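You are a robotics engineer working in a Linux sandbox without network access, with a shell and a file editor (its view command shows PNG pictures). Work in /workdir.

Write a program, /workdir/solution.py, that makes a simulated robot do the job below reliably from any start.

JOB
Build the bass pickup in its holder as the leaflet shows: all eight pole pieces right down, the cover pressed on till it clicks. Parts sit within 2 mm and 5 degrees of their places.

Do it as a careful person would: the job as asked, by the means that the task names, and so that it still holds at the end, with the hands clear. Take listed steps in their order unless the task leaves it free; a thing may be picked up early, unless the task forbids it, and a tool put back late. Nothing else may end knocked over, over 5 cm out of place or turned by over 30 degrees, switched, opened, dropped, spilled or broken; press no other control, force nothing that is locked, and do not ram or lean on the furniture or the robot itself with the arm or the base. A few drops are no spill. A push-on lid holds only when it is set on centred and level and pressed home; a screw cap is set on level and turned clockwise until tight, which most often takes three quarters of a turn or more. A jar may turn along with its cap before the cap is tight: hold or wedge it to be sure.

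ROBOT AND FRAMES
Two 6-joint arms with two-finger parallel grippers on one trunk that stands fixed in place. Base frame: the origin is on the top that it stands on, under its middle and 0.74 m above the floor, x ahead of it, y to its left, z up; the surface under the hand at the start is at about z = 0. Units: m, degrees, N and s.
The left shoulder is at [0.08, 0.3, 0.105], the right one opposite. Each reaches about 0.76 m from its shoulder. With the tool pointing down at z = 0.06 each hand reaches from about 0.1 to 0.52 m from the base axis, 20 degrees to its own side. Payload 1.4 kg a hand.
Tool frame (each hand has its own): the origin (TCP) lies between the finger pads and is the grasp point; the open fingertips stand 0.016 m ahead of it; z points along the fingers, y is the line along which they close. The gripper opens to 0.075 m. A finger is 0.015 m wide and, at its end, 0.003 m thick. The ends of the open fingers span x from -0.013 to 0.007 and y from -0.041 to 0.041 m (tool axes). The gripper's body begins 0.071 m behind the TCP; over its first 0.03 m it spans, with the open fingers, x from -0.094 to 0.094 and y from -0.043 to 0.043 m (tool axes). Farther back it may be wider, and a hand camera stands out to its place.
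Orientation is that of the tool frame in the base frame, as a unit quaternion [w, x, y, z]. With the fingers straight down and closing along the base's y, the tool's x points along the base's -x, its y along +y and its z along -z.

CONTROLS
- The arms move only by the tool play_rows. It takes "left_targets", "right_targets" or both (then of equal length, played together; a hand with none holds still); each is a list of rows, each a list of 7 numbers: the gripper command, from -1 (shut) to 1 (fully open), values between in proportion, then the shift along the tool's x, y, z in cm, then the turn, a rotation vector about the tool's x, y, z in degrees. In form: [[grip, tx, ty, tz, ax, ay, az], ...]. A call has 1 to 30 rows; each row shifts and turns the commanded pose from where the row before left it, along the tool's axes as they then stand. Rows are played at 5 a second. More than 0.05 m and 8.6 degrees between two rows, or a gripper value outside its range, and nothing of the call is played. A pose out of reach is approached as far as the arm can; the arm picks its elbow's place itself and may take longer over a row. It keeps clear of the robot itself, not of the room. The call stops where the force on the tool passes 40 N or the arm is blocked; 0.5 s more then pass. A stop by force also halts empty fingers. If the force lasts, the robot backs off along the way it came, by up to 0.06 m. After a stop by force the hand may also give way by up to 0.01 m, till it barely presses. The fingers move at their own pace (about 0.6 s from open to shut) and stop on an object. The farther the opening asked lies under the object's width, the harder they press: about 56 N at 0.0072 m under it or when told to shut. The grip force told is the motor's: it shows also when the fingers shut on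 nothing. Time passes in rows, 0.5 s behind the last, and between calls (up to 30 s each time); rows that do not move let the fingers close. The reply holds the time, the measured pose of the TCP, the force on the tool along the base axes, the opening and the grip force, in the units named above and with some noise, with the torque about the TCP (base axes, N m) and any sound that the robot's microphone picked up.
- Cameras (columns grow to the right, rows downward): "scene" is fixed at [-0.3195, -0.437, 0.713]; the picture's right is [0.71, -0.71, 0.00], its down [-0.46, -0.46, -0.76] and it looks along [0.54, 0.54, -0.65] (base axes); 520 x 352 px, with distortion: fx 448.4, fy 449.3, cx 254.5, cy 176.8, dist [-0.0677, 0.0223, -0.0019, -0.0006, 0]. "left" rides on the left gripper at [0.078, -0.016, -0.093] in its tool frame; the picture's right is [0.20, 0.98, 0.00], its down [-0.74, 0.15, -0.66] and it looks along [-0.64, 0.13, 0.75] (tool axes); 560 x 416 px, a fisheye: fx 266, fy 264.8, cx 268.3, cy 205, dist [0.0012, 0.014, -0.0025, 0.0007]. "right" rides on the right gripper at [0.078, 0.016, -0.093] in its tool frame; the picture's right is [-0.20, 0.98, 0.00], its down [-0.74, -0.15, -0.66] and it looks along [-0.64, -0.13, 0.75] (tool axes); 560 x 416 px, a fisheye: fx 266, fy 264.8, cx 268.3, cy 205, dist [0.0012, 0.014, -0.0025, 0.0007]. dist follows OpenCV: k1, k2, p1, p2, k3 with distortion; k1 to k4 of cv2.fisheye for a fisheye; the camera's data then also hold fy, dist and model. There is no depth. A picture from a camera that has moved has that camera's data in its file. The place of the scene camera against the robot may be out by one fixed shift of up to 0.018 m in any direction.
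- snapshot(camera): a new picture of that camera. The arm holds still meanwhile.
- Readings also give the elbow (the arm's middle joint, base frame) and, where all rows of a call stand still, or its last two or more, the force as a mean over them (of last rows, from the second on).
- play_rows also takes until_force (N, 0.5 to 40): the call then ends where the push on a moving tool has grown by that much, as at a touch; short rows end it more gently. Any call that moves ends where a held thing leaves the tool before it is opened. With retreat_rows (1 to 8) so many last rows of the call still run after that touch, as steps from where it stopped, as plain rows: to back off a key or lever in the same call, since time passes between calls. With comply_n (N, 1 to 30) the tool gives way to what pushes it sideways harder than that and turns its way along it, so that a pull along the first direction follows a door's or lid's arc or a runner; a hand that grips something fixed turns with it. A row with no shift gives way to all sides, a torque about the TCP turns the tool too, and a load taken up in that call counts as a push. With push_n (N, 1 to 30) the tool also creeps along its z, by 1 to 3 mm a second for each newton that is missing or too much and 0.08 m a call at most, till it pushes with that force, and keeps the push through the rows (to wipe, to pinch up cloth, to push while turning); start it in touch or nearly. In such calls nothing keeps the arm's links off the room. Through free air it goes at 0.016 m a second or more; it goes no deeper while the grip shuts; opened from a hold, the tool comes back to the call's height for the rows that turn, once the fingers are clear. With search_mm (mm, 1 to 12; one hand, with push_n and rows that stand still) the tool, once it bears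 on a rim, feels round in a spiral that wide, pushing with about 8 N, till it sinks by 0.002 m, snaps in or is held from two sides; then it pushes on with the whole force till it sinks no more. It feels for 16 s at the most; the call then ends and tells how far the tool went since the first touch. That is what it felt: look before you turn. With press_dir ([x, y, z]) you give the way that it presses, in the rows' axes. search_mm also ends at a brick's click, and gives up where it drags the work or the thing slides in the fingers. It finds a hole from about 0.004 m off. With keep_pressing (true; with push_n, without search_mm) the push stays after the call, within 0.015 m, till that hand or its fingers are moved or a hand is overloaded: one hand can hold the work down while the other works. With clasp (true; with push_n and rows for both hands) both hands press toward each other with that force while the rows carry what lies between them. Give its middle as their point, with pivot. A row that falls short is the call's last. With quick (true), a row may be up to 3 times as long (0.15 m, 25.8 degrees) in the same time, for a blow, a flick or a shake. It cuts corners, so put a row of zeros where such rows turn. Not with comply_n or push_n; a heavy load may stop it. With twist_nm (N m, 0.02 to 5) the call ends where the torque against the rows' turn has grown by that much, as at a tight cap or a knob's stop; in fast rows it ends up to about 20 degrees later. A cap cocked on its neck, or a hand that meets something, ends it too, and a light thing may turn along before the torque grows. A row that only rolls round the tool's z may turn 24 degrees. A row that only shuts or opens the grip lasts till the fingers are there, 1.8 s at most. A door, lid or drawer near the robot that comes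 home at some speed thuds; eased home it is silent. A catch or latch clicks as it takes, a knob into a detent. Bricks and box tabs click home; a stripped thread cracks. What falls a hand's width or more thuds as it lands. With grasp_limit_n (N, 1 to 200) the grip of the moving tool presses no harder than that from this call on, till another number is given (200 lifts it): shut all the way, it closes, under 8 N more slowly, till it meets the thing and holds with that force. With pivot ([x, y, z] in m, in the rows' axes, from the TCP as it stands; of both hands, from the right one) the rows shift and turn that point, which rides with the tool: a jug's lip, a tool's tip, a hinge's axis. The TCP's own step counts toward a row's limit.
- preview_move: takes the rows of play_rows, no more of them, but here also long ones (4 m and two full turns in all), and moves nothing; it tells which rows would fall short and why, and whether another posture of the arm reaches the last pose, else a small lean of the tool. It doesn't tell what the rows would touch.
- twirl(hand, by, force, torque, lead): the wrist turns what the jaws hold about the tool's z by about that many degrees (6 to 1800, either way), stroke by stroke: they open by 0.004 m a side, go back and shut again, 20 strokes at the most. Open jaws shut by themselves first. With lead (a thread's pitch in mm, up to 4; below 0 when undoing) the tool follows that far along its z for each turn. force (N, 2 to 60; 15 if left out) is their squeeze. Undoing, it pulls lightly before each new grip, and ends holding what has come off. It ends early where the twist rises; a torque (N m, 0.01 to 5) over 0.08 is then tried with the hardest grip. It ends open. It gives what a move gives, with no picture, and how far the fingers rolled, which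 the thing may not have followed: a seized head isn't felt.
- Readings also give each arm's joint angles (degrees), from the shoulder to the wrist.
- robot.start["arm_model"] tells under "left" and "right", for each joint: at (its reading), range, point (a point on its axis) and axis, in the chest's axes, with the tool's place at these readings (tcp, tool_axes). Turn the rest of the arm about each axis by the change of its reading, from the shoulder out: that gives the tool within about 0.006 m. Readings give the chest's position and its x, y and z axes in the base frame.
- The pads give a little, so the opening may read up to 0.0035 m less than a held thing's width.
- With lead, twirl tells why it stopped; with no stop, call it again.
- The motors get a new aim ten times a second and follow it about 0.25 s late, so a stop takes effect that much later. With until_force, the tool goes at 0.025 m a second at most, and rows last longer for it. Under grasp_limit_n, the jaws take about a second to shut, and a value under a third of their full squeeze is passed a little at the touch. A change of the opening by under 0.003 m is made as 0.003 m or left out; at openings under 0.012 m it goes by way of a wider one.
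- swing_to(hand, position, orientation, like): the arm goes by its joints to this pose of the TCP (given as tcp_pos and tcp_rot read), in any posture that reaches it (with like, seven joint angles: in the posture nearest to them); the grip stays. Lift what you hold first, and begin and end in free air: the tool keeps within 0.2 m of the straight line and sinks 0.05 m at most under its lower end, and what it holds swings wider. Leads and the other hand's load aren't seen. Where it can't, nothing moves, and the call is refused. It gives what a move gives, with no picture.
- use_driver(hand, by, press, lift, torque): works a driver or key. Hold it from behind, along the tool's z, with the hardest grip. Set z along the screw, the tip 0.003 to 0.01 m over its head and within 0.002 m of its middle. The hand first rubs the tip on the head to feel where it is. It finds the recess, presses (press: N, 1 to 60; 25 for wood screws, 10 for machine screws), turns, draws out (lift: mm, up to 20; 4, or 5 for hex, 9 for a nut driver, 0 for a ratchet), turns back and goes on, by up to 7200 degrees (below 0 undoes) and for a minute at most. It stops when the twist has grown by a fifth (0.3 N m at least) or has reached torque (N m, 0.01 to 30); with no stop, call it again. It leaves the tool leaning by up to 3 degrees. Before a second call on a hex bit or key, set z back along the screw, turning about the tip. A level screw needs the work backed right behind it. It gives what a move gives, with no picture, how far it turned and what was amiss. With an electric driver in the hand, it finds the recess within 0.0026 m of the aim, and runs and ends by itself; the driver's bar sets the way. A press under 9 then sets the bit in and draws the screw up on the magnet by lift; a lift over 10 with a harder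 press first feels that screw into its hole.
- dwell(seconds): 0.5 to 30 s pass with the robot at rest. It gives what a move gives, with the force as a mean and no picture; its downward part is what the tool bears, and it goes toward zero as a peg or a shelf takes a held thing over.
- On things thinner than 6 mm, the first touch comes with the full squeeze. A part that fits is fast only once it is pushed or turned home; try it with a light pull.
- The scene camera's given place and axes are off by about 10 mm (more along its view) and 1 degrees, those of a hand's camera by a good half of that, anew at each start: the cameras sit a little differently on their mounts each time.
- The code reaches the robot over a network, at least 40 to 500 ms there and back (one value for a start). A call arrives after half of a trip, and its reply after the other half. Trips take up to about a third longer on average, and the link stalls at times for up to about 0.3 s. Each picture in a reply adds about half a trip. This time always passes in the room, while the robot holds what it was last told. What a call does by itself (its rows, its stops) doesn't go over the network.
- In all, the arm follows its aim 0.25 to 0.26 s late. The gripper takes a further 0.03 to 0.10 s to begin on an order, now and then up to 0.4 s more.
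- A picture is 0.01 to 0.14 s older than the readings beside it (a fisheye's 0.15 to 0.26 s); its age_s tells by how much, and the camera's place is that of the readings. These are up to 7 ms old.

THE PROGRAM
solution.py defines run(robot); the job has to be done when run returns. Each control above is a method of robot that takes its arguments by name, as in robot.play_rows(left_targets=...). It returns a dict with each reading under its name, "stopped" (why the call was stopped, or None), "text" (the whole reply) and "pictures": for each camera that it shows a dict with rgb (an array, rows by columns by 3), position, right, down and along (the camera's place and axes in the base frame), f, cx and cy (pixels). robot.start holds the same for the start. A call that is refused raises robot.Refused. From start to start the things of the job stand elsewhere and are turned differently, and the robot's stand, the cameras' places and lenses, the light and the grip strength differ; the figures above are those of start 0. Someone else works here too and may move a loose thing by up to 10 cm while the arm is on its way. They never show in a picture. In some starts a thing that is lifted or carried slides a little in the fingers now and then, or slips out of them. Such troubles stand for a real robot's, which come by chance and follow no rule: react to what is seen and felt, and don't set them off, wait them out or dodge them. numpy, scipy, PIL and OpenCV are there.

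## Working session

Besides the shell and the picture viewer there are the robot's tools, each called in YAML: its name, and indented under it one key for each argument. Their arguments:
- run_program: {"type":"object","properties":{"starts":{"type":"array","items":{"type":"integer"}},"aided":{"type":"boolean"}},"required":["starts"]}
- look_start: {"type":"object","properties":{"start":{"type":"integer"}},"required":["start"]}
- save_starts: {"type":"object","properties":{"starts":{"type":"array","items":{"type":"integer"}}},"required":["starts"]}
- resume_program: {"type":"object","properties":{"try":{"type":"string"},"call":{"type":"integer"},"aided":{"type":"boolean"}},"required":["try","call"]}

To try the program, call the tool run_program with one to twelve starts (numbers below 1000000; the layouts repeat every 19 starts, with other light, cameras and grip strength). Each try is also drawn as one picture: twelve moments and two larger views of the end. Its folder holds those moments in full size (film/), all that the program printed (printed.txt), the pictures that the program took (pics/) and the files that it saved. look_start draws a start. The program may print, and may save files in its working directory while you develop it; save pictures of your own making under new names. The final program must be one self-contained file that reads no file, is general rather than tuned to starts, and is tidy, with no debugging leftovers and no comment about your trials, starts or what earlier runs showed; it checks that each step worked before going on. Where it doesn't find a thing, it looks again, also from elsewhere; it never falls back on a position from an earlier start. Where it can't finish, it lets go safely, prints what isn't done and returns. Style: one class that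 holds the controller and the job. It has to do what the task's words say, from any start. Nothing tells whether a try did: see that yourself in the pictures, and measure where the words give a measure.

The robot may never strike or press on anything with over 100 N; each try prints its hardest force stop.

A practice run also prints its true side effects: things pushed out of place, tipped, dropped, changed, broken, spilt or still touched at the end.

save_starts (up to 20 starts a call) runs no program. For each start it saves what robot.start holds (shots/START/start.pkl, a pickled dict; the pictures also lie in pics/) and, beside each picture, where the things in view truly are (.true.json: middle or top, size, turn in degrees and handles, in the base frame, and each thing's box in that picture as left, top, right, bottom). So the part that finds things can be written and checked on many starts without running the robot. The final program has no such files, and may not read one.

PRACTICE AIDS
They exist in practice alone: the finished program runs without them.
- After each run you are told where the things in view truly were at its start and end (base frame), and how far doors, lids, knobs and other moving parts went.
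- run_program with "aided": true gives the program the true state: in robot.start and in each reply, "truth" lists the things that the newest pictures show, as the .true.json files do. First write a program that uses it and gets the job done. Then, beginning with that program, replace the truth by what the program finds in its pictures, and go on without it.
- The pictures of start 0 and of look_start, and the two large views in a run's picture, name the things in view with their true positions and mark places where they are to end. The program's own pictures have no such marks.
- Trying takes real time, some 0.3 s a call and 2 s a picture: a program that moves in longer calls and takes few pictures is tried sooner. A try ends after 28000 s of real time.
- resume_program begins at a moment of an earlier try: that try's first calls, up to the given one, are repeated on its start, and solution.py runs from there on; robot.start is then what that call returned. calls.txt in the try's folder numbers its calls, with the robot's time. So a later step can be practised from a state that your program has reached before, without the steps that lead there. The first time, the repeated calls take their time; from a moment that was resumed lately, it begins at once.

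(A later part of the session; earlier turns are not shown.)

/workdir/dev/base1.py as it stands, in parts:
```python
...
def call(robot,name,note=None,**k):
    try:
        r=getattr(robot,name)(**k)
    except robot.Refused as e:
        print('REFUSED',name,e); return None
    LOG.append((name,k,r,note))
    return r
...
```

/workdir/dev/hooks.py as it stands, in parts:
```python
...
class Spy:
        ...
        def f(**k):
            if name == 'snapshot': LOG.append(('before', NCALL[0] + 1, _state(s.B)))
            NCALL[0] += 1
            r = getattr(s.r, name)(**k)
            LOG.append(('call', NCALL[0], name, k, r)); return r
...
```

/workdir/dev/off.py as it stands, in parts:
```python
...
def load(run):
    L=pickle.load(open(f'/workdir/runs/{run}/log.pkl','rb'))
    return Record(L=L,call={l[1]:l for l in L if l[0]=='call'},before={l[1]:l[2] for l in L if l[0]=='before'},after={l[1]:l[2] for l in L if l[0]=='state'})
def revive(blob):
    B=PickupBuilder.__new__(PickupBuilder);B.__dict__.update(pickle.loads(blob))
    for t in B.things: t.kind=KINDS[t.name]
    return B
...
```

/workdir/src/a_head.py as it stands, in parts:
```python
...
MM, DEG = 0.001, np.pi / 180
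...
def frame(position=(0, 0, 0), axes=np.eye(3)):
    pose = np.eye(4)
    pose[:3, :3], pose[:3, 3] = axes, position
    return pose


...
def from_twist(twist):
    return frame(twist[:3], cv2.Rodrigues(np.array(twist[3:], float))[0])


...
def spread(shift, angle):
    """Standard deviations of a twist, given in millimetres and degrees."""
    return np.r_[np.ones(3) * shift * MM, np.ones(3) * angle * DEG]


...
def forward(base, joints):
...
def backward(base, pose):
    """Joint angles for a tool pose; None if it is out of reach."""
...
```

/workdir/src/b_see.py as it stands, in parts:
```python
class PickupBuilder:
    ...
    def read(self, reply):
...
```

```bash
cd /workdir && cat src/c_move.py src/d_job.py
```

```text
    # ------------------------------------------------------------ moving

    def readings_for(self, arm, pose, flank=np.zeros(6)):
        """The joint readings at which the tool truly has this pose; None if it is out of reach."""
        palm = from_twist(self.state[arm.slots[PALM]])
        joints = backward(arm.base, inverse(self.foot(arm, self.state)) @ pose @ inverse(palm))
        return None if joints is None else joints - self.joint_error(arm, self.state, flank, arm.load)

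    def tool_at(self, arm, joints):
        """Where the tool would truly be at other readings."""
        joints = joints + self.joint_error(arm, self.state, arm.flank, arm.load)
        return self.foot(arm, self.state) @ forward(arm.base, joints) @ from_twist(self.state[arm.slots[PALM]])

    def swing(self, arm, joints):
        """Sets the commanded pose outright; the rows are reckoned from it."""
        pose = forward(arm.base, joints)
        x, y, z, w = Rotation.from_matrix(pose[:3, :3]).as_quat()
        reply = self.robot.swing_to(hand=arm.name, position=pose[:3, 3].tolist(), orientation=[float(v) for v in (w, x, y, z)])
        arm.command = joints.copy()
        self.read(reply)

    def play(self, arm, commands, rest=0, **options):
        """Leads the joints' commands through the given ones, then rests for some rows."""
        rows = []
        for command in commands:
            whole = to_twist(inverse(forward(arm.base, arm.command)) @ forward(arm.base, command))
            count = 1 + int(max(np.linalg.norm(whole[:3]) / 0.04, np.linalg.norm(whole[3:]) / (7.5 * DEG),
                                abs(command - arm.command).max() / (9 * DEG)))
            poses = [forward(arm.base, joints) for joints in np.linspace(arm.command, command, count + 1)]
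            rows += [to_twist(inverse(a) @ b) / spread(10, 1) for a, b in zip(poses, poses[1:])]
            arm.command = command.copy()
        rows = [[float(arm.grip), *row.tolist()] for row in rows + [np.zeros(6)] * rest]
        for first in range(0, len(rows), 30):
            reply = self.robot.play_rows(**{arm.name + "_targets": rows[first:first + 30]}, **options)
            self.read(reply)
            self.heard += reply["text"]
            dbg('played', self, arm, reply)
            if reply["stopped"] or "short" in reply["text"]:
                self.swing(arm, arm.joints)
                return False
        return True

    def glide(self, arm, path, rest=1):
        """Follows a path of joint readings, each command leading its joint by the friction."""
        last, lead, commands = arm.joints, arm.command - arm.joints, []
        for joints in path:
            moving = abs(joints - last) > 0.03 * DEG
            lead = np.where(moving, arm.friction * np.sign(joints - last), lead)
            if not commands:
                commands.append(last + 0.8 * lead)
            commands.append(joints + lead)
            last = joints
        return self.play(arm, commands, rest)

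    def set_grip(self, arm, opening, **options):
        arm.grip = np.clip(2 * opening / FULL_OPENING - 1, -1, 1)
        self.play(arm, [], 1, **options)

    def lifted(self, arm, joints, height):
        """The posture with the tool at least that high; the hand leans outward where it has to."""
        pose = forward(arm.base, joints)
        if pose[2, 3] >= height:
            return joints
        for lean in np.arange(0, 40, 2) * DEG:
            tip = turn(2, joints[0]) @ turn(1, -lean) @ turn(2, -joints[0])
            higher = backward(arm.base, frame((*pose[:2, 3], height), tip @ pose[:3, :3]))
            if joint_margin(higher) > min(3.5 * DEG, joint_margin(joints) - DEG):
                return higher
        return joints

    def upright_path(self, arm, joints, height):
        """From a posture straight up to a height."""
        start = forward(arm.base, joints)[2, 3]
        return [self.lifted(arm, joints, z) for z in np.linspace(start, max(start, height), 2 + int(max(0, height - start) / 0.02))]

    def level_path(self, arm, stations):
        path = []
        for a, b in zip(stations, stations[1:]):
            count = 1 + int(max(abs(b - a).max() / (7 * DEG), abs(b - a)[:3].max() / (5 * DEG)))
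            path += [self.lifted(arm, joints, TRAVEL_HEIGHT) for joints in np.linspace(a, b, count + 1)[1:]]
        return path

    def travel(self, arm, goal):
        """Up, across and down to the readings goal, drawing the arm in where the way is not clear."""
        other = self.arms[arm.side > 0]
        if not other.parked:
            self.park(other)
        self.cross(arm, goal)
        arm.parked = False

    def cross(self, arm, goal):
        up, down = self.upright_path(arm, arm.joints, TRAVEL_HEIGHT), self.upright_path(arm, goal, TRAVEL_HEIGHT)[::-1]
        points, best = self.arm_points(arm, arm.opening, arm.held), (-np.inf,)
        for radius in (None, 0.32, 0.24):
            stations = [up[-1], down[0]]
            if radius:
                drawn_in = backward(arm.base, hand_pose(arm.base + (radius, 0, 0), 0, 10 * DEG))
                stations[1:1] = [np.r_[joints[0], drawn_in[1:5], joints[5]] for joints in stations]
            path = self.level_path(arm, stations)
            room = min([self.room(moved(self.tool_at(arm, joints), points), [arm.held]) for joints in path[:-1]], default=1)
            if room > best[0]:
                best = room, path
            if room > 0.012:
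                break
        dbg('cross', self, arm, best[0], radius)
        return self.glide(arm, up[1:] + best[1] + down[1:])

    def park(self, arm):
        arm.parked = True
        self.cross(arm, backward(arm.base, hand_pose((0.24, 0.41 * arm.side, 0.125), 30 * DEG * arm.side)))

    def arm_points(self, arm, opening, held=None):
        points = hand_points(opening)
        return np.vstack([points, moved(self.own_pose(held), body_points(held.name))]) if held else points

    def room(self, points, spared=()):
        """Least distance of some points from the mast, the leaflet and the things."""
        gaps = [np.hypot(points[:, 0], points[:, 1]).min() - MAST_RADIUS - 0.005]
        if self.leaflet:
            pose, half = self.leaflet
            sheet = np.array([(0, -half, 0), (0.2, half, LEAFLET_HEIGHT / np.cos(LEAFLET_LEAN))])
            gaps.append(box_distance(moved(inverse(pose @ frame(axes=turn(1, LEAFLET_LEAN))), points), sheet) - 0.005)
        low = points[points[:, 2] < 0.075]
        for thing in self.things if len(low) else ():
            if not thing.arm and not any(thing is other for other in spared):
                local = moved(inverse(self.own_pose(thing)), low)
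                a, b, height = thing.kind.size
                if thing.name == "pole":
                    local = np.c_[np.hypot(local[:, 0], local[:, 1]), np.zeros(len(low)), local[:, 2]]
                gaps += [box_distance(local, bounds) for bounds in [np.array([(-a, -b, 0), (a, b, height)]), *thing.kind.boxes]]
        return min(gaps)

    # ------------------------------------------------------------ fine moves
    # A joint jumps as it breaks loose, so small corrections are made with a run-up, by the few
    # joints that serve best.  The last millimetres downward are left to the shoulder alone.

    def over(self, arm, goal, gap):
        """Readings from which the shoulder, going down by gap, brings the tool to goal."""
        joints = self.readings_for(arm, goal)
        return joints - SHOULDER * gap / np.linalg.norm(goal[:2, 3] - arm.base[:2] - 0.02 * turn(2, joints[0])[:2, 0])

    def on_arrival(self, arm, goal, point):
        """Readings at which the shoulder has brought a point of the tool to its height, and the miss there."""
        joints = arm.joints.copy()
        for _ in range(3):
            pose = self.tool_at(arm, joints)
            miss = np.r_[moved(goal, point) - moved(pose, point), to_twist(goal @ inverse(pose))[3:]]
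            motion = jacobian(arm.base, joints)
            motion[:3] += np.cross(motion[3:].T, pose[:3, :3] @ point).T
            joints[1] += miss[2] / motion[2, 1]
        return joints, miss, motion

    def settle(self, arm, goal, point, tolerance, tries=6):
        """Lines the tool up over goal; tolerance is the miss of point and of the turn that will do."""
        for attempt in range(tries + 1):
            _, miss, motion = self.on_arrival(arm, goal, point)
            dbg('settle', self, arm, attempt, miss)
            miss, motion = miss / tolerance, motion / tolerance[:, None]
            if np.linalg.norm(miss) < 1 + 0.1 * attempt or attempt == tries:
                return attempt
            flank, options = np.where(arm.flank < 0, -1, 1), []
            free = [0, 2, 3, 4, 5] if flank[2] > 0 or np.linalg.norm(miss) > 6 else [0, 3, 4, 5]
            for chosen in (list(some) for count in range(1, 6) for some in combinations(free, count)):
                step = np.zeros(6)
                step[chosen + [1]] = np.linalg.lstsq(motion[:, chosen + [1]], miss, rcond=None)[0]
                step[1] = 0
                scatter = np.sum((motion[[0, 1, 3, 4, 5]][:, chosen] * 0.1 * DEG) ** 2)
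                left = miss - motion @ step
                options.append((np.sum(np.delete(left - motion[:, 1] * left[2] / motion[2, 1], 2) ** 2) + scatter, step))
            self.nudge(arm, min(options, key=lambda option: option[0])[1], flank)

    def nudge(self, arm, step, flank):
        """Turns some joints by a small step, arriving on the flank that they are on."""
        moving, target = step != 0, arm.joints + step
        hold = arm.joints + 0.7 * arm.friction * flank
        back = moving & (step * flank < 0.7 * RUN_UP)
        commands = [np.where(back, target - (RUN_UP + arm.friction) * flank, hold)] * 2 if back.any() else []
        commands += [np.where(moving, np.where(back, target - RUN_UP * flank, arm.joints) + 0.7 * arm.friction * flank, hold),
                     np.where(moving, target + arm.friction * flank, hold)]
        self.play(arm, commands, 1)
        dbg('nudge', self, arm, step, target, flank)
        arm.friction += moving * 0.7 * ((target - arm.joints) * flank).clip(-0.3 * DEG, 0.3 * DEG)
        arm.friction = arm.friction.clip(0.4 * FRICTION, 1.8 * FRICTION)

    def lower(self, arm, goal, point, beyond=0.0):
        """Goes down to goal by the shoulder, or tries to go beyond it; gives the height left over."""
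        joints, _, motion = self.on_arrival(arm, goal, point)
        hold = arm.joints + 0.7 * arm.friction * np.where(arm.flank < 0, -1, 1)
        start, end = arm.joints[1] + 0.7 * arm.friction[1], joints[1] + arm.friction[1] - beyond / motion[2, 1]
        count = 2 + int(abs((end - start) * motion[2, 1]) / 0.005)
        self.play(arm, [np.where(SHOULDER, angle, hold) for angle in np.linspace(start, end, count)], 1)
        return moved(self.tool(arm), point)[2] - moved(goal, point)[2]

    def rise(self, arm, height):
        """Goes up a little by the shoulder alone."""
        step = height / jacobian(arm.base, arm.joints)[2, 1]
        hold = arm.joints + 0.5 * arm.friction * arm.flank
        angles = arm.joints[1] - arm.friction[1] + np.linspace(0, step, 2 + int(height / 0.008))
        self.play(arm, [np.where(SHOULDER, angle, hold) for angle in angles], 1)

    def press(self, arm, point, force, travel=0.0):
        """Pushes straight down through a point of the tool, by leading each joint as far as its load asks."""
        motion = jacobian(arm.base, arm.joints)
        motion[:3] += np.cross(motion[3:].T, forward(arm.base, arm.joints)[:3, :3] @ point).T
        descent = np.linalg.solve(motion, (0, 0, -1.0, 0, 0, 0))
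        start = arm.joints + 0.8 * arm.friction * np.tanh(descent / 0.5)
        end = start + descent * travel - motion[2] * force / STIFFNESS
        return self.play(arm, np.linspace(start, end, 2 + int(force / 4 + travel / 0.004)), 2)

    def ease(self, arm):
        """Takes the push off."""
        self.play(arm, np.linspace(arm.command, arm.joints + 0.3 * arm.friction * arm.flank, 3)[1:])

    # ------------------------------------------------------------ choosing a grip

    def posture_cost(self, arm, pose, points, spared):
        """How awkward it is for an arm to work at a tool pose; infinite where it cannot."""
        joints = self.readings_for(arm, pose)
        margin = min(joint_margin(joints), joint_margin(self.readings_for(arm, raised(pose, 0.008))))
        if margin < 2.5 * DEG:
            return np.inf
        room = self.room(moved(pose, points), spared)
        if room < 0.001 or moved(pose, points)[:, 2].min() < 0.001:
            return np.inf
        return (4 * DEG / margin) ** 2 + 0.004 / room + 0.4 * joints[5] ** 2 + joints[4] ** 2 + joints[1] ** 2

    def best_turn(self, arm, name, place, grip, opening, spared):
        """Cost and turn of the best of the ways in which a part fits on a place."""
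        points = hand_points(opening)
        return min((self.posture_cost(arm, place @ level(0, 0, 0, spin) @ grip, points, spared), spin)
                   for spin in HANDLING[name].turns)

    def plan(self, thing, seat, arms=None):
        """The hand, lean and turn with which a part is best taken to its seat."""
        width, best = 2 * thing.kind.size[1], Record(cost=np.inf)
        for arm in arms or self.arms:
            for lean in np.array([5, 10, 0, 15, 20, 25, 30, 35, -8, -16]) * DEG:
                grip, cost = grip_pose(thing.name, lean), ((lean - 5 * DEG) / (12 * DEG)) ** 2 + 0.3 * arm.parked
                if cost < best.cost:
                    taking, spin = self.best_turn(arm, thing.name, self.pose(thing), grip, width + 0.015, [thing])
                    cost += taking
                if cost < best.cost:
                    cost += self.best_turn(arm, thing.name, self.release_pose(thing, seat), grip, width + 0.004, seat.spared)[0]
                if cost < best.cost:
                    best = Record(cost=cost, arm=arm, spin=spin, grip=grip, lean=lean)
        return best if best.cost < np.inf else None

    def seat_pose(self, seat):
        return self.pose(seat.parent) @ seat.offset

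    def release_pose(self, thing, seat):
        how = HANDLING[thing.name]
        return raised(self.seat_pose(seat), how.entry - how.depth)

    # ------------------------------------------------------------ taking and seating

    def go_to(self, arm, joints):
        """A short straight move."""
        count = 1 + int(np.linalg.norm(forward(arm.base, joints)[:3, 3] - forward(arm.base, arm.joints)[:3, 3]) / 0.012)
        return self.glide(arm, np.linspace(arm.joints, joints, count + 1)[1:])

    def above(self, arm, pose, height):
        return self.lifted(arm, self.readings_for(arm, pose), pose[2, 3] + height)

    def take(self, thing, plan):
        arm, width = plan.arm, 2 * thing.kind.size[1]

        def goal():
            return self.pose(thing) @ level(0, 0, 0, plan.spin) @ plan.grip
        arm.grip = 2 * (width + 0.015) / FULL_OPENING - 1
        self.travel(arm, self.above(arm, goal(), 0.045))
        shot = self.look(arm)
        if id(thing) not in shot.fits:
            return False
        self.go_to(arm, self.over(arm, goal(), thing.kind.size[2] - HANDLING[thing.name].grip_line + 0.005))
        self.settle(arm, goal(), PINCH, spread(1.0, (1.5, 1.5, 10 if thing.name == "pole" else 2)))
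        left = self.lower(arm, goal(), PINCH)
        dbg('say', 'lowered, left', left * 1000)
        self.set_grip(arm, 0, grasp_limit_n=40)
        dbg('say', 'opening', arm.opening)
        if not width - 0.005 < arm.opening < width + 0.002:
            return False
        spin = plan.spin
        if thing.name == "pole":
            spin = yaw_of(inverse(self.pose(thing)) @ self.tool(arm) @ inverse(plan.grip))
        self.rebase(thing, arm, spin)
        held = self.own_pose(thing)
        dbg('say', 'in hand', to_twist(plan.grip @ held) / spread(1, 1))
        aligned = frame(held[:3, 3] * (1, 0, 1), turn(1, np.arctan2(held[0, 2], held[2, 2])))
        self.loosen(thing, spread((0.3, 5, 0.3), (5, 0.5, 5)))
        self.pin(thing, aligned, spread((1e3, 0.25, 1e3), (0.3, 1e3, 0.3)))
        self.rise(arm, 0.015)
        return True

    def insert(self, thing, seat):
        arm, how, width = thing.arm, HANDLING[thing.name], 2 * thing.kind.size[1]
        spin = self.best_turn(arm, thing.name, self.release_pose(thing, seat), inverse(self.own_pose(thing)), width + 0.004, seat.spared)[1]

        def goal(depth=0.0):
            return raised(self.seat_pose(seat), how.entry - depth) @ level(0, 0, 0, spin) @ inverse(self.own_pose(thing))

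        def foot():
            return self.own_pose(thing)[:3, 3]
        self.travel(arm, self.above(arm, goal(), 0.025))
        self.loosen(thing, spread((0.5, 0.1, 0.5), (0.1, 0.5, 0.1)))
        self.look(arm)
        self.go_to(arm, self.over(arm, goal(), 0.005))
        for attempt in range(4):
            self.settle(arm, goal(), foot(), how.tolerance)
            self.look(arm)
            self.settle(arm, goal(), foot(), how.tolerance)
            left = self.lower(arm, goal(), foot(), 0.005)
            dbg('say', 'touch: left', left * 1000, 'miss', self.on_arrival(arm, goal(), foot())[1] / spread(1, 1), 'force', arm.force)
            self.look(arm)
            if left < -0.002:
                break
            self.rise(arm, 0.005)
        else:
            return False
        self.press(arm, foot(), 5, max(0, how.depth + left))
        dbg('say', 'pressed: depth', (moved(goal(), foot()) - moved(self.tool(arm), foot())) * 1000, 'force', arm.force)
        if thing.name == "cover":
            self.press(arm, foot(), 25, 0.003)
            dbg('say', 'pressed: depth', (moved(goal(), foot()) - moved(self.tool(arm), foot())) * 1000, 'force', arm.force)
        self.look(arm)
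        self.ease(arm)
        self.rebase(thing, None)
        self.set_grip(arm, width + 0.005)
        thing.seat = seat
        self.loosen(thing, spread((1, 1, 10), (2, 2, 2)))
        self.pin(thing, seat.offset @ level(0, 0, 0, spin), spread((0.3, 0.3, 1.0), (0.5, 0.3, 0.4 if thing.name != "pole" else 1e3)), seat.parent)
        self.rise(arm, 0.022)
        self.look(arm)
        dbg('say', 'seated', to_twist(inverse(self.seat_pose(seat) @ level(0, 0, 0, spin)) @ self.pose(thing)) / spread(1, 1))
        return True

    def fill(self, name, parent, offset):
        seat = Record(parent=parent, offset=frame(offset), spared=[parent] + self.seated("coil") * (name == "coil"))
        plans = [(self.plan(thing, seat), thing) for thing in self.named(name) if thing.seat is None]
        plan, thing = min(((plan, thing) for plan, thing in plans if plan), key=lambda pair: pair[0].cost)
        dbg('say', '=== fill', name, plan.arm.name, 'lean', plan.lean / DEG, 'cost', plan.cost, self.pose(thing)[:3, 3])
        if not (self.take(thing, plan) and self.insert(thing, seat)):
            raise RuntimeError("failed")
        dbg('checkpoint', self)
        return thing

    def survey(self):
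        views = [(0.33, 0.29, 0.12, 0, 0, 0.075), (0.24, 0.25, 0.14, -90, 0, 0.04), (0.17, 0.10, 0.12, -100, 0, 0.02),
                 (0.32, 0.06, 0.12, -45, 10, 0.02)]
        for arm in self.arms:
            self.swing(arm, backward(arm.base, hand_pose((0.33, 0.29 * arm.side, 0.12))))
        for arm in self.arms[::-1]:
            for x, y, z, yaw, lean, opening in views:
                arm.grip = 2 * opening / FULL_OPENING - 1
                self.travel(arm, backward(arm.base, hand_pose((x, y * arm.side, z), yaw * DEG * arm.side, lean * DEG)))
                self.look(arm)
        self.leaflet = self.find_leaflet()
        dbg('say', 'survey', [thing.name for thing in self.things])
        dbg('checkpoint', self)

    def seated(self, name):
        return [thing for thing in self.named(name) if thing.seat]

    def build(self):
        if not self.things:
            self.survey()
        holder = self.named("holder")[0]
        if not self.seated("plate"):
            self.fill("plate", holder, (0, 0, NEST_FLOOR))
        plate = self.seated("plate")[0]
        rows = sorted((-ROW, ROW), key=lambda y: moved(self.pose(plate), np.array([0, y, 0]))[0])
        for y in rows[len(self.seated("coil")):]:
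            self.fill("coil", plate, (0, y, plate.kind.size[2]))
        for coil, x in [(coil, x) for coil in sorted(self.seated("coil"), key=lambda coil: self.pose(coil)[0, 3])
                        for x in np.arange(-1.5, 2) * PITCH][len(self.seated("pole")):]:
            self.fill("pole", coil, (x, 0, 0))
        self.fill("cover", plate, (0, 0, plate.kind.size[2]))
        for arm in self.arms:
            self.park(arm)


def run(robot):
    PickupBuilder(robot).build()
```

```bash
cd /workdir && cat dev/build.py dev/hooks.py dev/off.py dev/show.py dev/land.py tmp/h3.py
```

```text
import sys,re
parts=[open(f'/workdir/src/{f}.py').read() for f in ('a_head','b_see','c_move','d_job')]
s=''.join(parts)
if sys.argv[1]=='final':
    s='\n'.join(l for l in s.split('\n') if not l.strip().startswith('dbg(') and not l.endswith('#D'))
else:
    resume=sys.argv[2] if len(sys.argv)>2 and sys.argv[2]!='-' else None
    if resume: resume='/workdir/runs/'+resume
    extra=open(sys.argv[3]).read() if len(sys.argv)>3 else ''
    s+=open('/workdir/dev/hooks.py').read()+f'RESUME={resume!r}\nENTRY={"experiment(B)" if extra else "B.build()"!r}\n'+extra
compile(s,'solution','exec');open('/workdir/solution.py','w').write(s);print('built',len(s.split('\n')),'lines')


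# ======== development hooks
import pickle, time, traceback, os
np.set_printoptions(precision=2, suppress=True, linewidth=200)
LOG, TXT, NCALL = [], [], [0]
def say(*a):
    TXT.append('%3d ' % NCALL[0] + ' '.join(('%.3f' % x if isinstance(x, (float, np.floating)) else str(x)) for x in a))
def _played(B, arm, r):
    for l in r['text'].split('\n'):
        if not l.startswith(('left_', 'right_', 'time_s', 'chest', 'left joints allow', 'right joints allow')): say('   >>', l[:300])
    if r['stopped']: say('   STOP', r['stopped'])
def _state(B):
    return pickle.dumps({k: v for k, v in B.__dict__.items() if k != 'robot'})
def _checkpoint(B):
    open('cp_%d.pkl' % NCALL[0], 'wb').write(_state(B)); say('CHECKPOINT')
_tr = []
def _study(B, s, lost):
    say('   look', s.arm.name, ' '.join(_tr), ('LOST ' + str([t.name for t in lost])) if lost else ''); _tr.clear()
    LOG.append(('state', NCALL[0], _state(B)))
DBG = dict(say=say, played=_played, checkpoint=_checkpoint, study=_study,
    track=lambda B, s, t, f: (t.arm or t.seat or f.match < 0.55 or f.surprise > 12) and _tr.append('%s%s:%.2f/%.0f' % ('*' if t.arm else '+' if t.seat else '', t.name[:3], f.match, f.surprise)),
    settle=lambda B, a, k, m: say('     settle', k, m / spread(1, 1)),
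    nudge=lambda B, a, step, target, flank: say('       nudge', step / DEG, 'err', (a.joints - target) * flank / DEG),
    cross=lambda B, a, room, rad: (room < 0.012 or rad) and say('   cross room', room, rad))
def dbg(tag, *a):
    if tag in DBG: DBG[tag](*a)
class Spy:
    def __init__(s, robot): s.r = robot; s.start = robot.start; s.Refused = robot.Refused; s.B = None
    def __getattr__(s, name):
        def f(**k):
            if name == 'snapshot': LOG.append(('before', NCALL[0] + 1, _state(s.B)))
            NCALL[0] += 1
            r = getattr(s.r, name)(**k)
            LOG.append(('call', NCALL[0], name, k, r)); return r
        return f
def run(robot):
    spy = Spy(robot); t0 = time.time()
    try:
        if RESUME:
            B = PickupBuilder.__new__(PickupBuilder); B.__dict__.update(pickle.load(open(RESUME, 'rb'))); B.robot = spy
            NCALL[0] = int(RESUME.split('_')[-1][:-4])
            for t in B.things: t.kind = KINDS[t.name]
        else:
            LOG.append(('start', 0, robot.start)); B = PickupBuilder(spy)
        spy.B = B
        eval(ENTRY)
    except Exception:
        say(traceback.format_exc()); print(traceback.format_exc()[-600:])
    finally:
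        say('real', time.time() - t0, 'cpu', time.process_time(), 'pics', sum(l[0] == 'before' for l in LOG))
        open('log.txt', 'w').write('\n'.join(TXT) + '\n'); pickle.dump(LOG, open('log.pkl', 'wb'))
import pickle,sys,time,json,glob
DBG={}
def dbg(tag,*a):
    if tag in DBG: DBG[tag](*a)
exec(compile(''.join(open(f'/workdir/src/{f}.py').read() for f in ('a_head','b_see','c_move','d_job')),'src','exec'))
np.set_printoptions(precision=2,suppress=True,linewidth=190)
def runname(st): return f'007_start{st}' if st<10 else f'008_start{st}'
def grid(ims,nc,out):
    H=max(i.shape[0] for i in ims); W=max(i.shape[1] for i in ims)
    ims=[np.pad(i,((0,H-i.shape[0]),(0,W-i.shape[1]),(0,0))) for i in ims]
    while len(ims)%nc: ims.append(ims[0]*0)
    cv2.imwrite(out,np.vstack([np.hstack(ims[i:i+nc]) for i in range(0,len(ims),nc)])[:,:,::-1])
def overlay(B,shot,sc=1,label=None,gamma=1):
    im=cv2.resize(np.ascontiguousarray((255*(shot.rgb/255)**gamma).astype(np.uint8)[::-1,::-1]),None,fx=sc,fy=sc,interpolation=cv2.INTER_CUBIC)
    for t in B.things:
        if t.arm not in (None,shot.arm): continue
        T=inverse(B.camera(shot.arm))@B.pose(t)
        if T[2,3]<0.02: continue
        e=B.visible_edges(shot,t.name,T,t)[0];col=(0,255,0) if id(t) in shot.fits else (255,0,0)
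        for u in project(shot.lens,moved(T,e[:,POINT])):
            c=(int((559.5-u[0])*sc),int((415.5-u[1])*sc))
            if sc>1.5: cv2.circle(im,c,1,col,-1)
            elif 0<=c[0]<im.shape[1] and 0<=c[1]<im.shape[0]: im[c[1],c[0]]=col
    if label is not None: cv2.putText(im,str(label),(5,18),0,0.6,(255,255,0),2)
    return im
def replay(st,each=None):
    L=pickle.load(open(f'/workdir/runs/{runname(st)}/log.pkl','rb'));start=pickle.load(open(f'/workdir/shots/{st}/start.pkl','rb'))
    B=PickupBuilder(Record(start=start));truth={};k_=0
    for n,k,r,note in L:
        for t in (r.get('truth') or []): truth[(t['name'],tuple(t['centre']))]=t
        if n=='snapshot':
            arm=B.arms[k['camera']=='right'];arm.command=note[2]
            shot=B.study(arm,r['pictures'][arm.name])
            if each: each(B,shot,k_)
            k_+=1
        else: B.read(r)
    return B,list(truth.values())
def fitcrop(s,f,half=70,sc=3,label=None,pose=None):
    pose=f.pose if pose is None else pose
    found,nn,stg,_=find_edges(s,pose,f.edges,1.5);px=project(s.lens,moved(pose,f.edges[:,POINT]));ok=(abs(((found-px)*nn).sum(1))<0.7)*ramp(stg,.75,2.25)>.5
    c=px.mean(0).astype(int);im=np.pad(s.rgb.astype(np.uint8),((300,300),(300,300),(0,0)))[c[1]+300-half:c[1]+300+half,c[0]+300-half:c[0]+300+half]
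    im=cv2.resize(im,None,fx=sc,fy=sc,interpolation=cv2.INTER_CUBIC)
    for u,o in zip(px,ok): cv2.circle(im,tuple(int(a) for a in (u-c+half+.5)*sc),1,(0,255,0) if o else (255,0,0),-1)
    im=im[::-1,::-1].copy()
    if label: cv2.putText(im,label,(3,14),0,0.5,(255,255,255),1)
    return im
def load(run):
    L=pickle.load(open(f'/workdir/runs/{run}/log.pkl','rb'))
    return Record(L=L,call={l[1]:l for l in L if l[0]=='call'},before={l[1]:l[2] for l in L if l[0]=='before'},after={l[1]:l[2] for l in L if l[0]=='state'})
def revive(blob):
    B=PickupBuilder.__new__(PickupBuilder);B.__dict__.update(pickle.loads(blob))
    for t in B.things: t.kind=KINDS[t.name]
    return B
def redo(R,n):
    B=revive(R.before[n]);_,_,_,k,r=R.call[n];arm=B.arms[k['camera']=='right']
    return B,B.study(arm,r['pictures'][arm.name])
def zoom(im,sc,box): return im[int(box[1]*sc):int(box[3]*sc),int(box[0]*sc):int(box[2]*sc)]
# show.py run calls [scale] [box] [raw]
exec(open('/workdir/dev/off.py').read())
R=load(sys.argv[1]);ns=[int(a) for a in sys.argv[2].split(',')];sc=float(sys.argv[3]) if len(sys.argv)>3 else 1
box=[int(a) for a in sys.argv[4].split(',')] if len(sys.argv)>4 and sys.argv[4]!='-' else (0,0,560,416);ims=[]
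for n in ns:
    B,s=redo(R,n)
    if 'raw' in sys.argv: B.things=[]
    im=zoom(overlay(B,s,sc,gamma=0.8),sc,box).copy();cv2.putText(im,str(n),(5,18),0,0.6,(255,255,0),2);ims.append(im)
grid(ims,max(1,min(len(ims),1700//ims[0].shape[1])),'/workdir/tmp/a.png');print('ok')
exec(open('/workdir/dev/off.py').read())
R=load(sys.argv[1]);lo,hi=int(sys.argv[2]),int(sys.argv[3])
B=revive(R.before[min(R.before)]);n0=min(R.before)
for n in sorted(R.call):
    if n<n0: continue
    _,_,name,k,r=R.call[n]
    if name=='snapshot': continue
    if name=='swing_to':
        arm=B.arms[k['hand']=='right'];w,x,y,z=k['orientation'];arm.command=backward(arm.base,frame(k['position'],Rotation.from_quat([x,y,z,w]).as_matrix()));B.read(r);continue
    if name!='play_rows': continue
    arm=B.arms['right_targets' in k];T=forward(arm.base,arm.command);cs=[arm.command];q0=arm.joints.copy()
    for row in k[arm.name+'_targets']: T=T@from_twist(np.array(row[1:])*spread(10,1));cs.append(backward(arm.base,T))
    arm.command=cs[-1];B.read(r);d=np.diff(cs,axis=0);d=d[abs(d).max(1)>1e-5]
    if lo<=n<=hi and len(d): print(n,'rows',len(d),'moved',((arm.joints-q0)/DEG).round(1),'last',(d[-1]/DEG).round(1),'c-q',(arm.command-arm.joints)/DEG)
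exec(open('/workdir/dev/off.py').read())
R=load(sys.argv[1])
for n in R.after:
    B=revive(R.after[n]);tr=R.call[n][4].get('truth') or []
    for t in B.things:
        if t.arm:
            P=B.pose(t);c=[u for u in tr if t.name[:4] in u['name'] and 'rest' not in u['name'] and 'block' not in u['name']];c=min(c,key=lambda u:np.linalg.norm(u['centre'][:2]-P[:2,3])) if c else None
            print(n,t.name,P[:3,3]*1000,'tilt',P[:2,2]/DEG,c and (c['centre'],c['foot_top_z'],c['tilt']))
```

```bash
cd /workdir && ls tmp/*.py | head -80; ls runs; cat runs/012_start1/log.txt | head -100; tail -40 solution.py
```

```text
tmp/a1.py
tmp/e1.py
tmp/e1b.py
tmp/f1.py
tmp/f2.py
tmp/g1.py
tmp/g2.py
tmp/g3.py
tmp/g4.py
tmp/g5.py
tmp/h1.py
tmp/h2.py
tmp/h3.py
tmp/k1.py
tmp/k2.py
tmp/k3.py
tmp/k4.py
tmp/k5.py
tmp/p1.py
tmp/p2.py
tmp/pl1.py
tmp/pl2.py
tmp/s1.py
tmp/s2.py
tmp/t1.py
tmp/t2.py
tmp/t3.py
tmp/t4.py
tmp/t5.py
tmp/t6.py
tmp/u1.py
tmp/u2.py
tmp/u3.py
tmp/v1.py
tmp/v2.py
tmp/v3.py
tmp/v4.py
tmp/w1.py
tmp/w2.py
tmp/w3.py
tmp/w4.py
002_start1
003_start1
004_start1
005_start1
006_start1
007_start0
007_start1
007_start2
007_start3
007_start4
007_start5
007_start6
007_start7
007_start8
007_start9
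008_start10
008_start11
008_start12
008_start13
008_start14
008_start15
008_start16
008_start17
008_start18
009_start1
010_start1
011_start1
012_start1
 29 [0, 3, 4, 5] [0.9] mean [ 0.02 -0.33 -0.07 -0.03] sd [0.1  0.17 0.12 0.06] others [0.03 0.04]
 38 [0, 3, 4, 5] [0.6] mean [-0.04 -0.31 -0.08 -0.01] sd [0.1  0.06 0.13 0.15] others [0.01 0.02]
 47 [0, 3, 4, 5] [1.8] mean [ 0.15 -0.63 -0.06 -0.08] sd [0.09 0.22 0.07 0.1 ] others [0.03 0.03]
 56 [0, 3, 4, 5] [0.6, 0.6, 0.6] mean [ 0.16 -0.52 -0.14 -0.14] sd [0.07 0.15 0.05 0.11] others [0.04 0.05]
 65 [0, 3, 4, 5] [1.0, 0.5, 0.2] mean [ 0.19 -0.78 -0.07 -0.2 ] sd [0.09 0.22 0.07 0.09] others [0.03 0.05]
 74 [0, 3, 4, 5] [0.3, 0.3, 0.3] mean [ 0.22 -0.88 -0.03 -0.22] sd [0.07 0.2  0.09 0.1 ] others [0.03 0.12]
 83 [1, 2] [0.9] mean [ 0.38 -0.97] sd [0.17 0.27] others [0.11 0.06 0.04 0.03]
 92 [1, 2] [0.6] mean [ 0.39 -1.11] sd [0.15 0.31] others [0.17 0.03 0.04 0.  ]
101 [1, 2] [1.8] mean [ 0.41 -0.63] sd [0.22 0.37] others [0.33 0.03 0.04 0.07]
110 [1, 2] [0.6, 0.6, 0.6] mean [ 0.28 -0.95] sd [0.12 0.17] others [0.27 0.04 0.06 0.07]
119 [1, 2] [1.0, 0.5, 0.2] mean [ 0.3  -0.93] sd [0.19 0.24] others [0.19 0.05 0.01 0.  ]
128 [1, 2] [0.3, 0.3, 0.3] mean [ 0.21 -0.89] sd [0.21 0.27] others [0.2  0.04 0.04 0.01]
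128 real 276.666 cpu 1.449 pics 0
            if name == 'snapshot': LOG.append(('before', NCALL[0] + 1, _state(s.B)))
            NCALL[0] += 1
            r = getattr(s.r, name)(**k)
            LOG.append(('call', NCALL[0], name, k, r)); return r
        return f
def run(robot):
    spy = Spy(robot); t0 = time.time()
    try:
        if RESUME:
            B = PickupBuilder.__new__(PickupBuilder); B.__dict__.update(pickle.load(open(RESUME, 'rb'))); B.robot = spy
            NCALL[0] = int(RESUME.split('_')[-1][:-4])
            for t in B.things: t.kind = KINDS[t.name]
        else:
            LOG.append(('start', 0, robot.start)); B = PickupBuilder(spy)
        spy.B = B
        eval(ENTRY)
    except Exception:
        say(traceback.format_exc()); print(traceback.format_exc()[-600:])
    finally:
        say('real', time.time() - t0, 'cpu', time.process_time(), 'pics', sum(l[0] == 'before' for l in LOG))
        open('log.txt', 'w').write('\n'.join(TXT) + '\n'); pickle.dump(LOG, open('log.pkl', 'wb'))
RESUME='/workdir/runs/010_start1/cp_19.pkl'
ENTRY='experiment(B)'
def experiment(B):
    arm=B.arms[0];rng=np.random.default_rng(1);out=[]
    HOLD=np.array([0.3,0.2,0.2,0.4,0.4,0.4])*DEG
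    arm.grip=-0.5
    B.travel(arm,backward(arm.base,hand_pose((0.31,0.075,0.085),-np.pi/2,5*DEG)));q0=arm.joints.copy()
    flank=np.array([1,1,1,-1,1,1.])
    for sel in ([0,3,4,5],[1,2]):
      m=np.zeros(6,bool);m[sel]=True
      for prof in ([0.9],[0.6],[1.8],[0.6,0.6,0.6],[1.0,0.5,0.2],[0.3,0.3,0.3]):
        errs=[];oth=[]
        for k in range(9):
            target=np.where(m,q0+rng.uniform(-.3,.3,6)*DEG,arm.joints);hold=arm.joints+HOLD*flank;run=sum(prof)*DEG;qa=arm.joints.copy()
            cs=[np.where(m,target-(run+FRICTION)*flank,hold)]*2+[np.where(m,target+(0.5*FRICTION-run)*flank,hold)]
            cs+=[np.where(m,target+(FRICTION-run+s*DEG)*flank,hold) for s in np.cumsum(prof)]
            cs+=[cs[-1]]*2+[np.where(m,target+HOLD*flank,hold)]
            B.play(arm,cs);errs.append(((arm.joints-target)*flank/DEG)[m]);oth.append(((arm.joints-qa)/DEG)[~m])
        say(sel,prof,'mean',np.mean(errs,0),'sd',np.std(errs,0,ddof=1),'others',np.sqrt(np.mean(np.square(oth),0)))
```

```bash
cd /workdir && cat > tmp/d1.py <<'E'
exec(open('/workdir/dev/off.py').read())
R=load('012_start1');B=revive(open('/workdir/runs/010_start1/cp_19.pkl','rb').read());arm=B.arms[0]
T0=forward(arm.base,arm.command)
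def stepA(T,r): return T@from_twist(r)
def stepB(T,r): return T@from_twist(np.r_[0,0,0,r[3:]])@frame(r[:3])
def stepC(T,r): return T@from_twist(np.r_[0,0,0,r[3:]/2])@frame(r[:3])@from_twist(np.r_[0,0,0,r[3:]/2])
Ts=[T0.copy() for _ in range(3)]
for n in sorted(R.call):
    _,_,name,k,r=R.call[n]
    if name!='play_rows' or 'left_targets' not in k: print(n,name,k.keys());continue
    for row in k['left_targets']:
        tw=np.array(row[1:])*spread(10,1)
        Ts=[f(T,tw) for f,T in zip((stepA,stepB,stepC),Ts)]
    B.read(r)
    if n%4==0 or n<24: print(n,len(k['left_targets']),*[(T[:3,3]-r['left_tcp_pos'])*1000 for T in Ts],(backward(arm.base,Ts[0])-arm.joints)/DEG)
print(r['text'])
E
python3 tmp/d1.py
```

```text
20 16 [-2.9  -3.5  -9.38] [-1.32 -0.9  -8.67] [-2.14 -2.18 -9.02] [-0.37  0.93  0.87 -1.06 -0.97 -0.9 ]
21 7 [ 3.01  0.4  -1.6 ] [4.77 4.16 0.36] [ 3.87  2.3  -0.62] [ 0.14  0.2   0.15 -0.7   0.66  0.46]
22 7 [ 3.62  0.99 -1.98] [4.98 6.52 1.41] [ 4.28  3.78 -0.28] [ 0.38  0.2   0.18 -0.76  0.44  0.43]
23 7 [ 3.72  0.24 -2.  ] [4.63 8.12 3.4 ] [4.13 4.2  0.7 ] [ 0.24  0.18  0.21 -0.87  0.56  0.34]
24 7 [ 2.64  0.99 -1.99] [ 3.19 10.79  5.03] [2.86 5.91 1.52] [ 0.33  0.26  0.13 -0.53  0.3   0.49]
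28 7 [ 3.04 -0.49 -2.04] [ 2.22 17.32 11.8 ] [2.54 8.43 4.87] [ 0.12  0.21  0.19 -0.9   0.49  0.55]
32 7 [ 2.79  0.82 -1.95] [ 0.94 25.37 17.82] [ 1.75 13.11  7.93] [ 0.31  0.18  0.22 -0.7   0.38  0.59]
36 7 [ 4.23  1.54 -2.03] [ 1.43 31.91 22.87] [ 2.7  16.73 10.41] [ 0.5   0.2   0.22 -0.79  0.45  0.26]
40 7 [ 3.56 -0.67 -1.81] [-1.59 41.12 32.23] [ 0.79 20.24 15.2 ] [ 0.16  0.14  0.22 -1.03  0.47  0.38]
44 8 [ 3.68 -1.3  -2.19] [-5.21 56.04 44.02] [-1.03 27.38 20.9 ] [ 0.11  0.15  0.27 -1.22  0.43  0.48]
48 9 [ 3.61  0.72 -1.84] [-8.8  73.71 56.63] [-2.97 37.23 27.37] [ 0.29  0.16  0.23 -0.83  0.55  0.56]
52 9 [ 3.59 -0.63 -2.37] [-10.85  84.09  65.59] [-4.13 41.73 31.58] [ 0.16  0.18  0.29 -1.12  0.47  0.38]
56 10 [ 2.8  -0.64 -2.24] [-13.84  95.03  74.38] [-6.11 47.18 36.02] [ 0.08  0.25  0.18 -0.86  0.49  0.57]
60 9 [ 4.78 -2.13 -2.22] [-14.06 106.38  84.58] [-5.37 52.1  41.12] [ 0.15  0.17  0.25 -1.54  0.45  0.52]
64 9 [ 2.89 -1.19 -2.09] [-18.81 121.    95.52] [-8.84 59.86 46.64] [ 0.02  0.19  0.22 -1.04  0.49  0.62]
68 9 [ 3.51 -2.98 -2.29] [-19.5  127.31 102.24] [-8.94 62.12 49.89] [-0.05  0.18  0.23 -1.43  0.36  0.65]
72 9 [ 3.67 -1.89 -2.1 ] [-20.55 135.25 108.24] [-9.43 66.63 52.98] [ 0.06  0.17  0.23 -1.27  0.42  0.64]
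76 7 [-1.99  5.44 -5.39] [-31.49 150.98 110.3 ] [-17.76  78.16  52.36] [ 0.26 -0.01  1.36 -0.37  0.38  0.41]
80 7 [-0.57  4.12 -3.18] [-40.8  160.51 119.16] [-21.7   82.26  57.92] [ 0.28 -0.15  0.99 -0.39  0.39  0.4 ]
84 7 [-1.33  4.31 -4.17] [-51.53 170.68 124.28] [-27.44  87.43  60.01] [ 0.2  -0.1   1.16 -0.41  0.4   0.4 ]
88 7 [-2.9   6.4  -5.39] [-61.81 181.37 128.23] [-33.37  93.82  61.39] [ 0.28 -0.23  1.67 -0.4   0.39  0.4 ]
92 7 [-1.9   4.41 -4.78] [-69.53 187.81 134.11] [-36.72  96.05  64.64] [ 0.17 -0.01  1.2  -0.38  0.39  0.4 ]
96 7 [-0.11  1.32 -1.5 ] [-87.01 202.89 148.87] [-44.55 102.04  73.75] [-0.04 -0.08  0.49 -0.37  0.48  0.41]
100 7 [-2.1   3.95 -2.78] [-108.36  223.04  158.78] [-56.2  113.42  78.15] [ 0.1  -0.39  1.23 -0.41  0.4   0.3 ]
104 9 [-3.25  4.38 -4.83] [-127.4   238.88  166.26] [-66.25 121.53  81.01] [ 0.07 -0.15  1.41 -0.37  0.38  0.41]
108 9 [-2.71  3.06 -4.46] [-143.83  251.8   175.3 ] [-74.14 127.3   85.87] [-0.09 -0.09  1.24 -0.46  0.51  0.49]
112 9 [-0.95  3.24 -4.46] [-159.26  265.83  184.24] [-80.93 134.38  90.49] [ 0.15  0.19  0.84 -0.38  0.42  0.4 ]
116 9 [-3.39  4.87 -5.25] [-178.84  280.74  192.2 ] [-91.91 142.63  94.19] [ 0.13 -0.22  1.6  -0.5   0.42  0.4 ]
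120 9 [-3.93  4.52 -5.42] [-195.14  292.45  200.01] [-100.3   148.29   98.11] [ 0.04 -0.21  1.61 -0.46  0.42  0.4 ]
124 9 [-2.06  3.65 -3.29] [-203.88  299.44  207.63] [-103.72  151.35  103.02] [ 0.13 -0.22  1.12 -0.42  0.41  0.41]
128 9 [-1.16  2.44 -3.71] [-214.1   306.27  212.9 ] [-108.37  154.15  105.49] [ 0.07  0.03  0.87 -0.47  0.39  0.39]
time_s: 309.9
left_tcp_pos: [0.3484, 0.1245, 0.0852]
left_tcp_rot: [0.031, 0.643, 0.765, -0.023]
left_contact_force: [-0.6, -0.7, 0.0]
left_moment: [-0.07, 0.01, -0.04]
left_gripper_width: 0.02
left_grasp_force: 0.0
left_joint angles: [35.2, 18.4, 0.0, 91.5, 66.7, 87.1, -44.9]
left_elbow: [0.1451, 0.2401, 0.3549]
right_tcp_pos: [0.2327, -0.4051, 0.125]
right_tcp_rot: [-0.002, 0.268, 0.963, 0.004]
right_contact_force: [-0.1, -0.2, -1.0]
right_moment: [-0.02, -0.02, 0.0]
right_gripper_width: 0.02
right_grasp_force: 0.0
right_joint angles: [-31.6, -5.3, 0.0, 109.8, 76.0, 89.6, -0.5]
right_elbow: [0.056, -0.298, 0.3678]
left joints allow a turn about the tool's z of: [70.0, -170.0]
chest position: [-0.0, -0.0001, 0.1051]
chest axes: [[1.0, 0.0, 0.0], [0.0, 1.0, 0.0], [0.0, 0.0, 1.0]]
```

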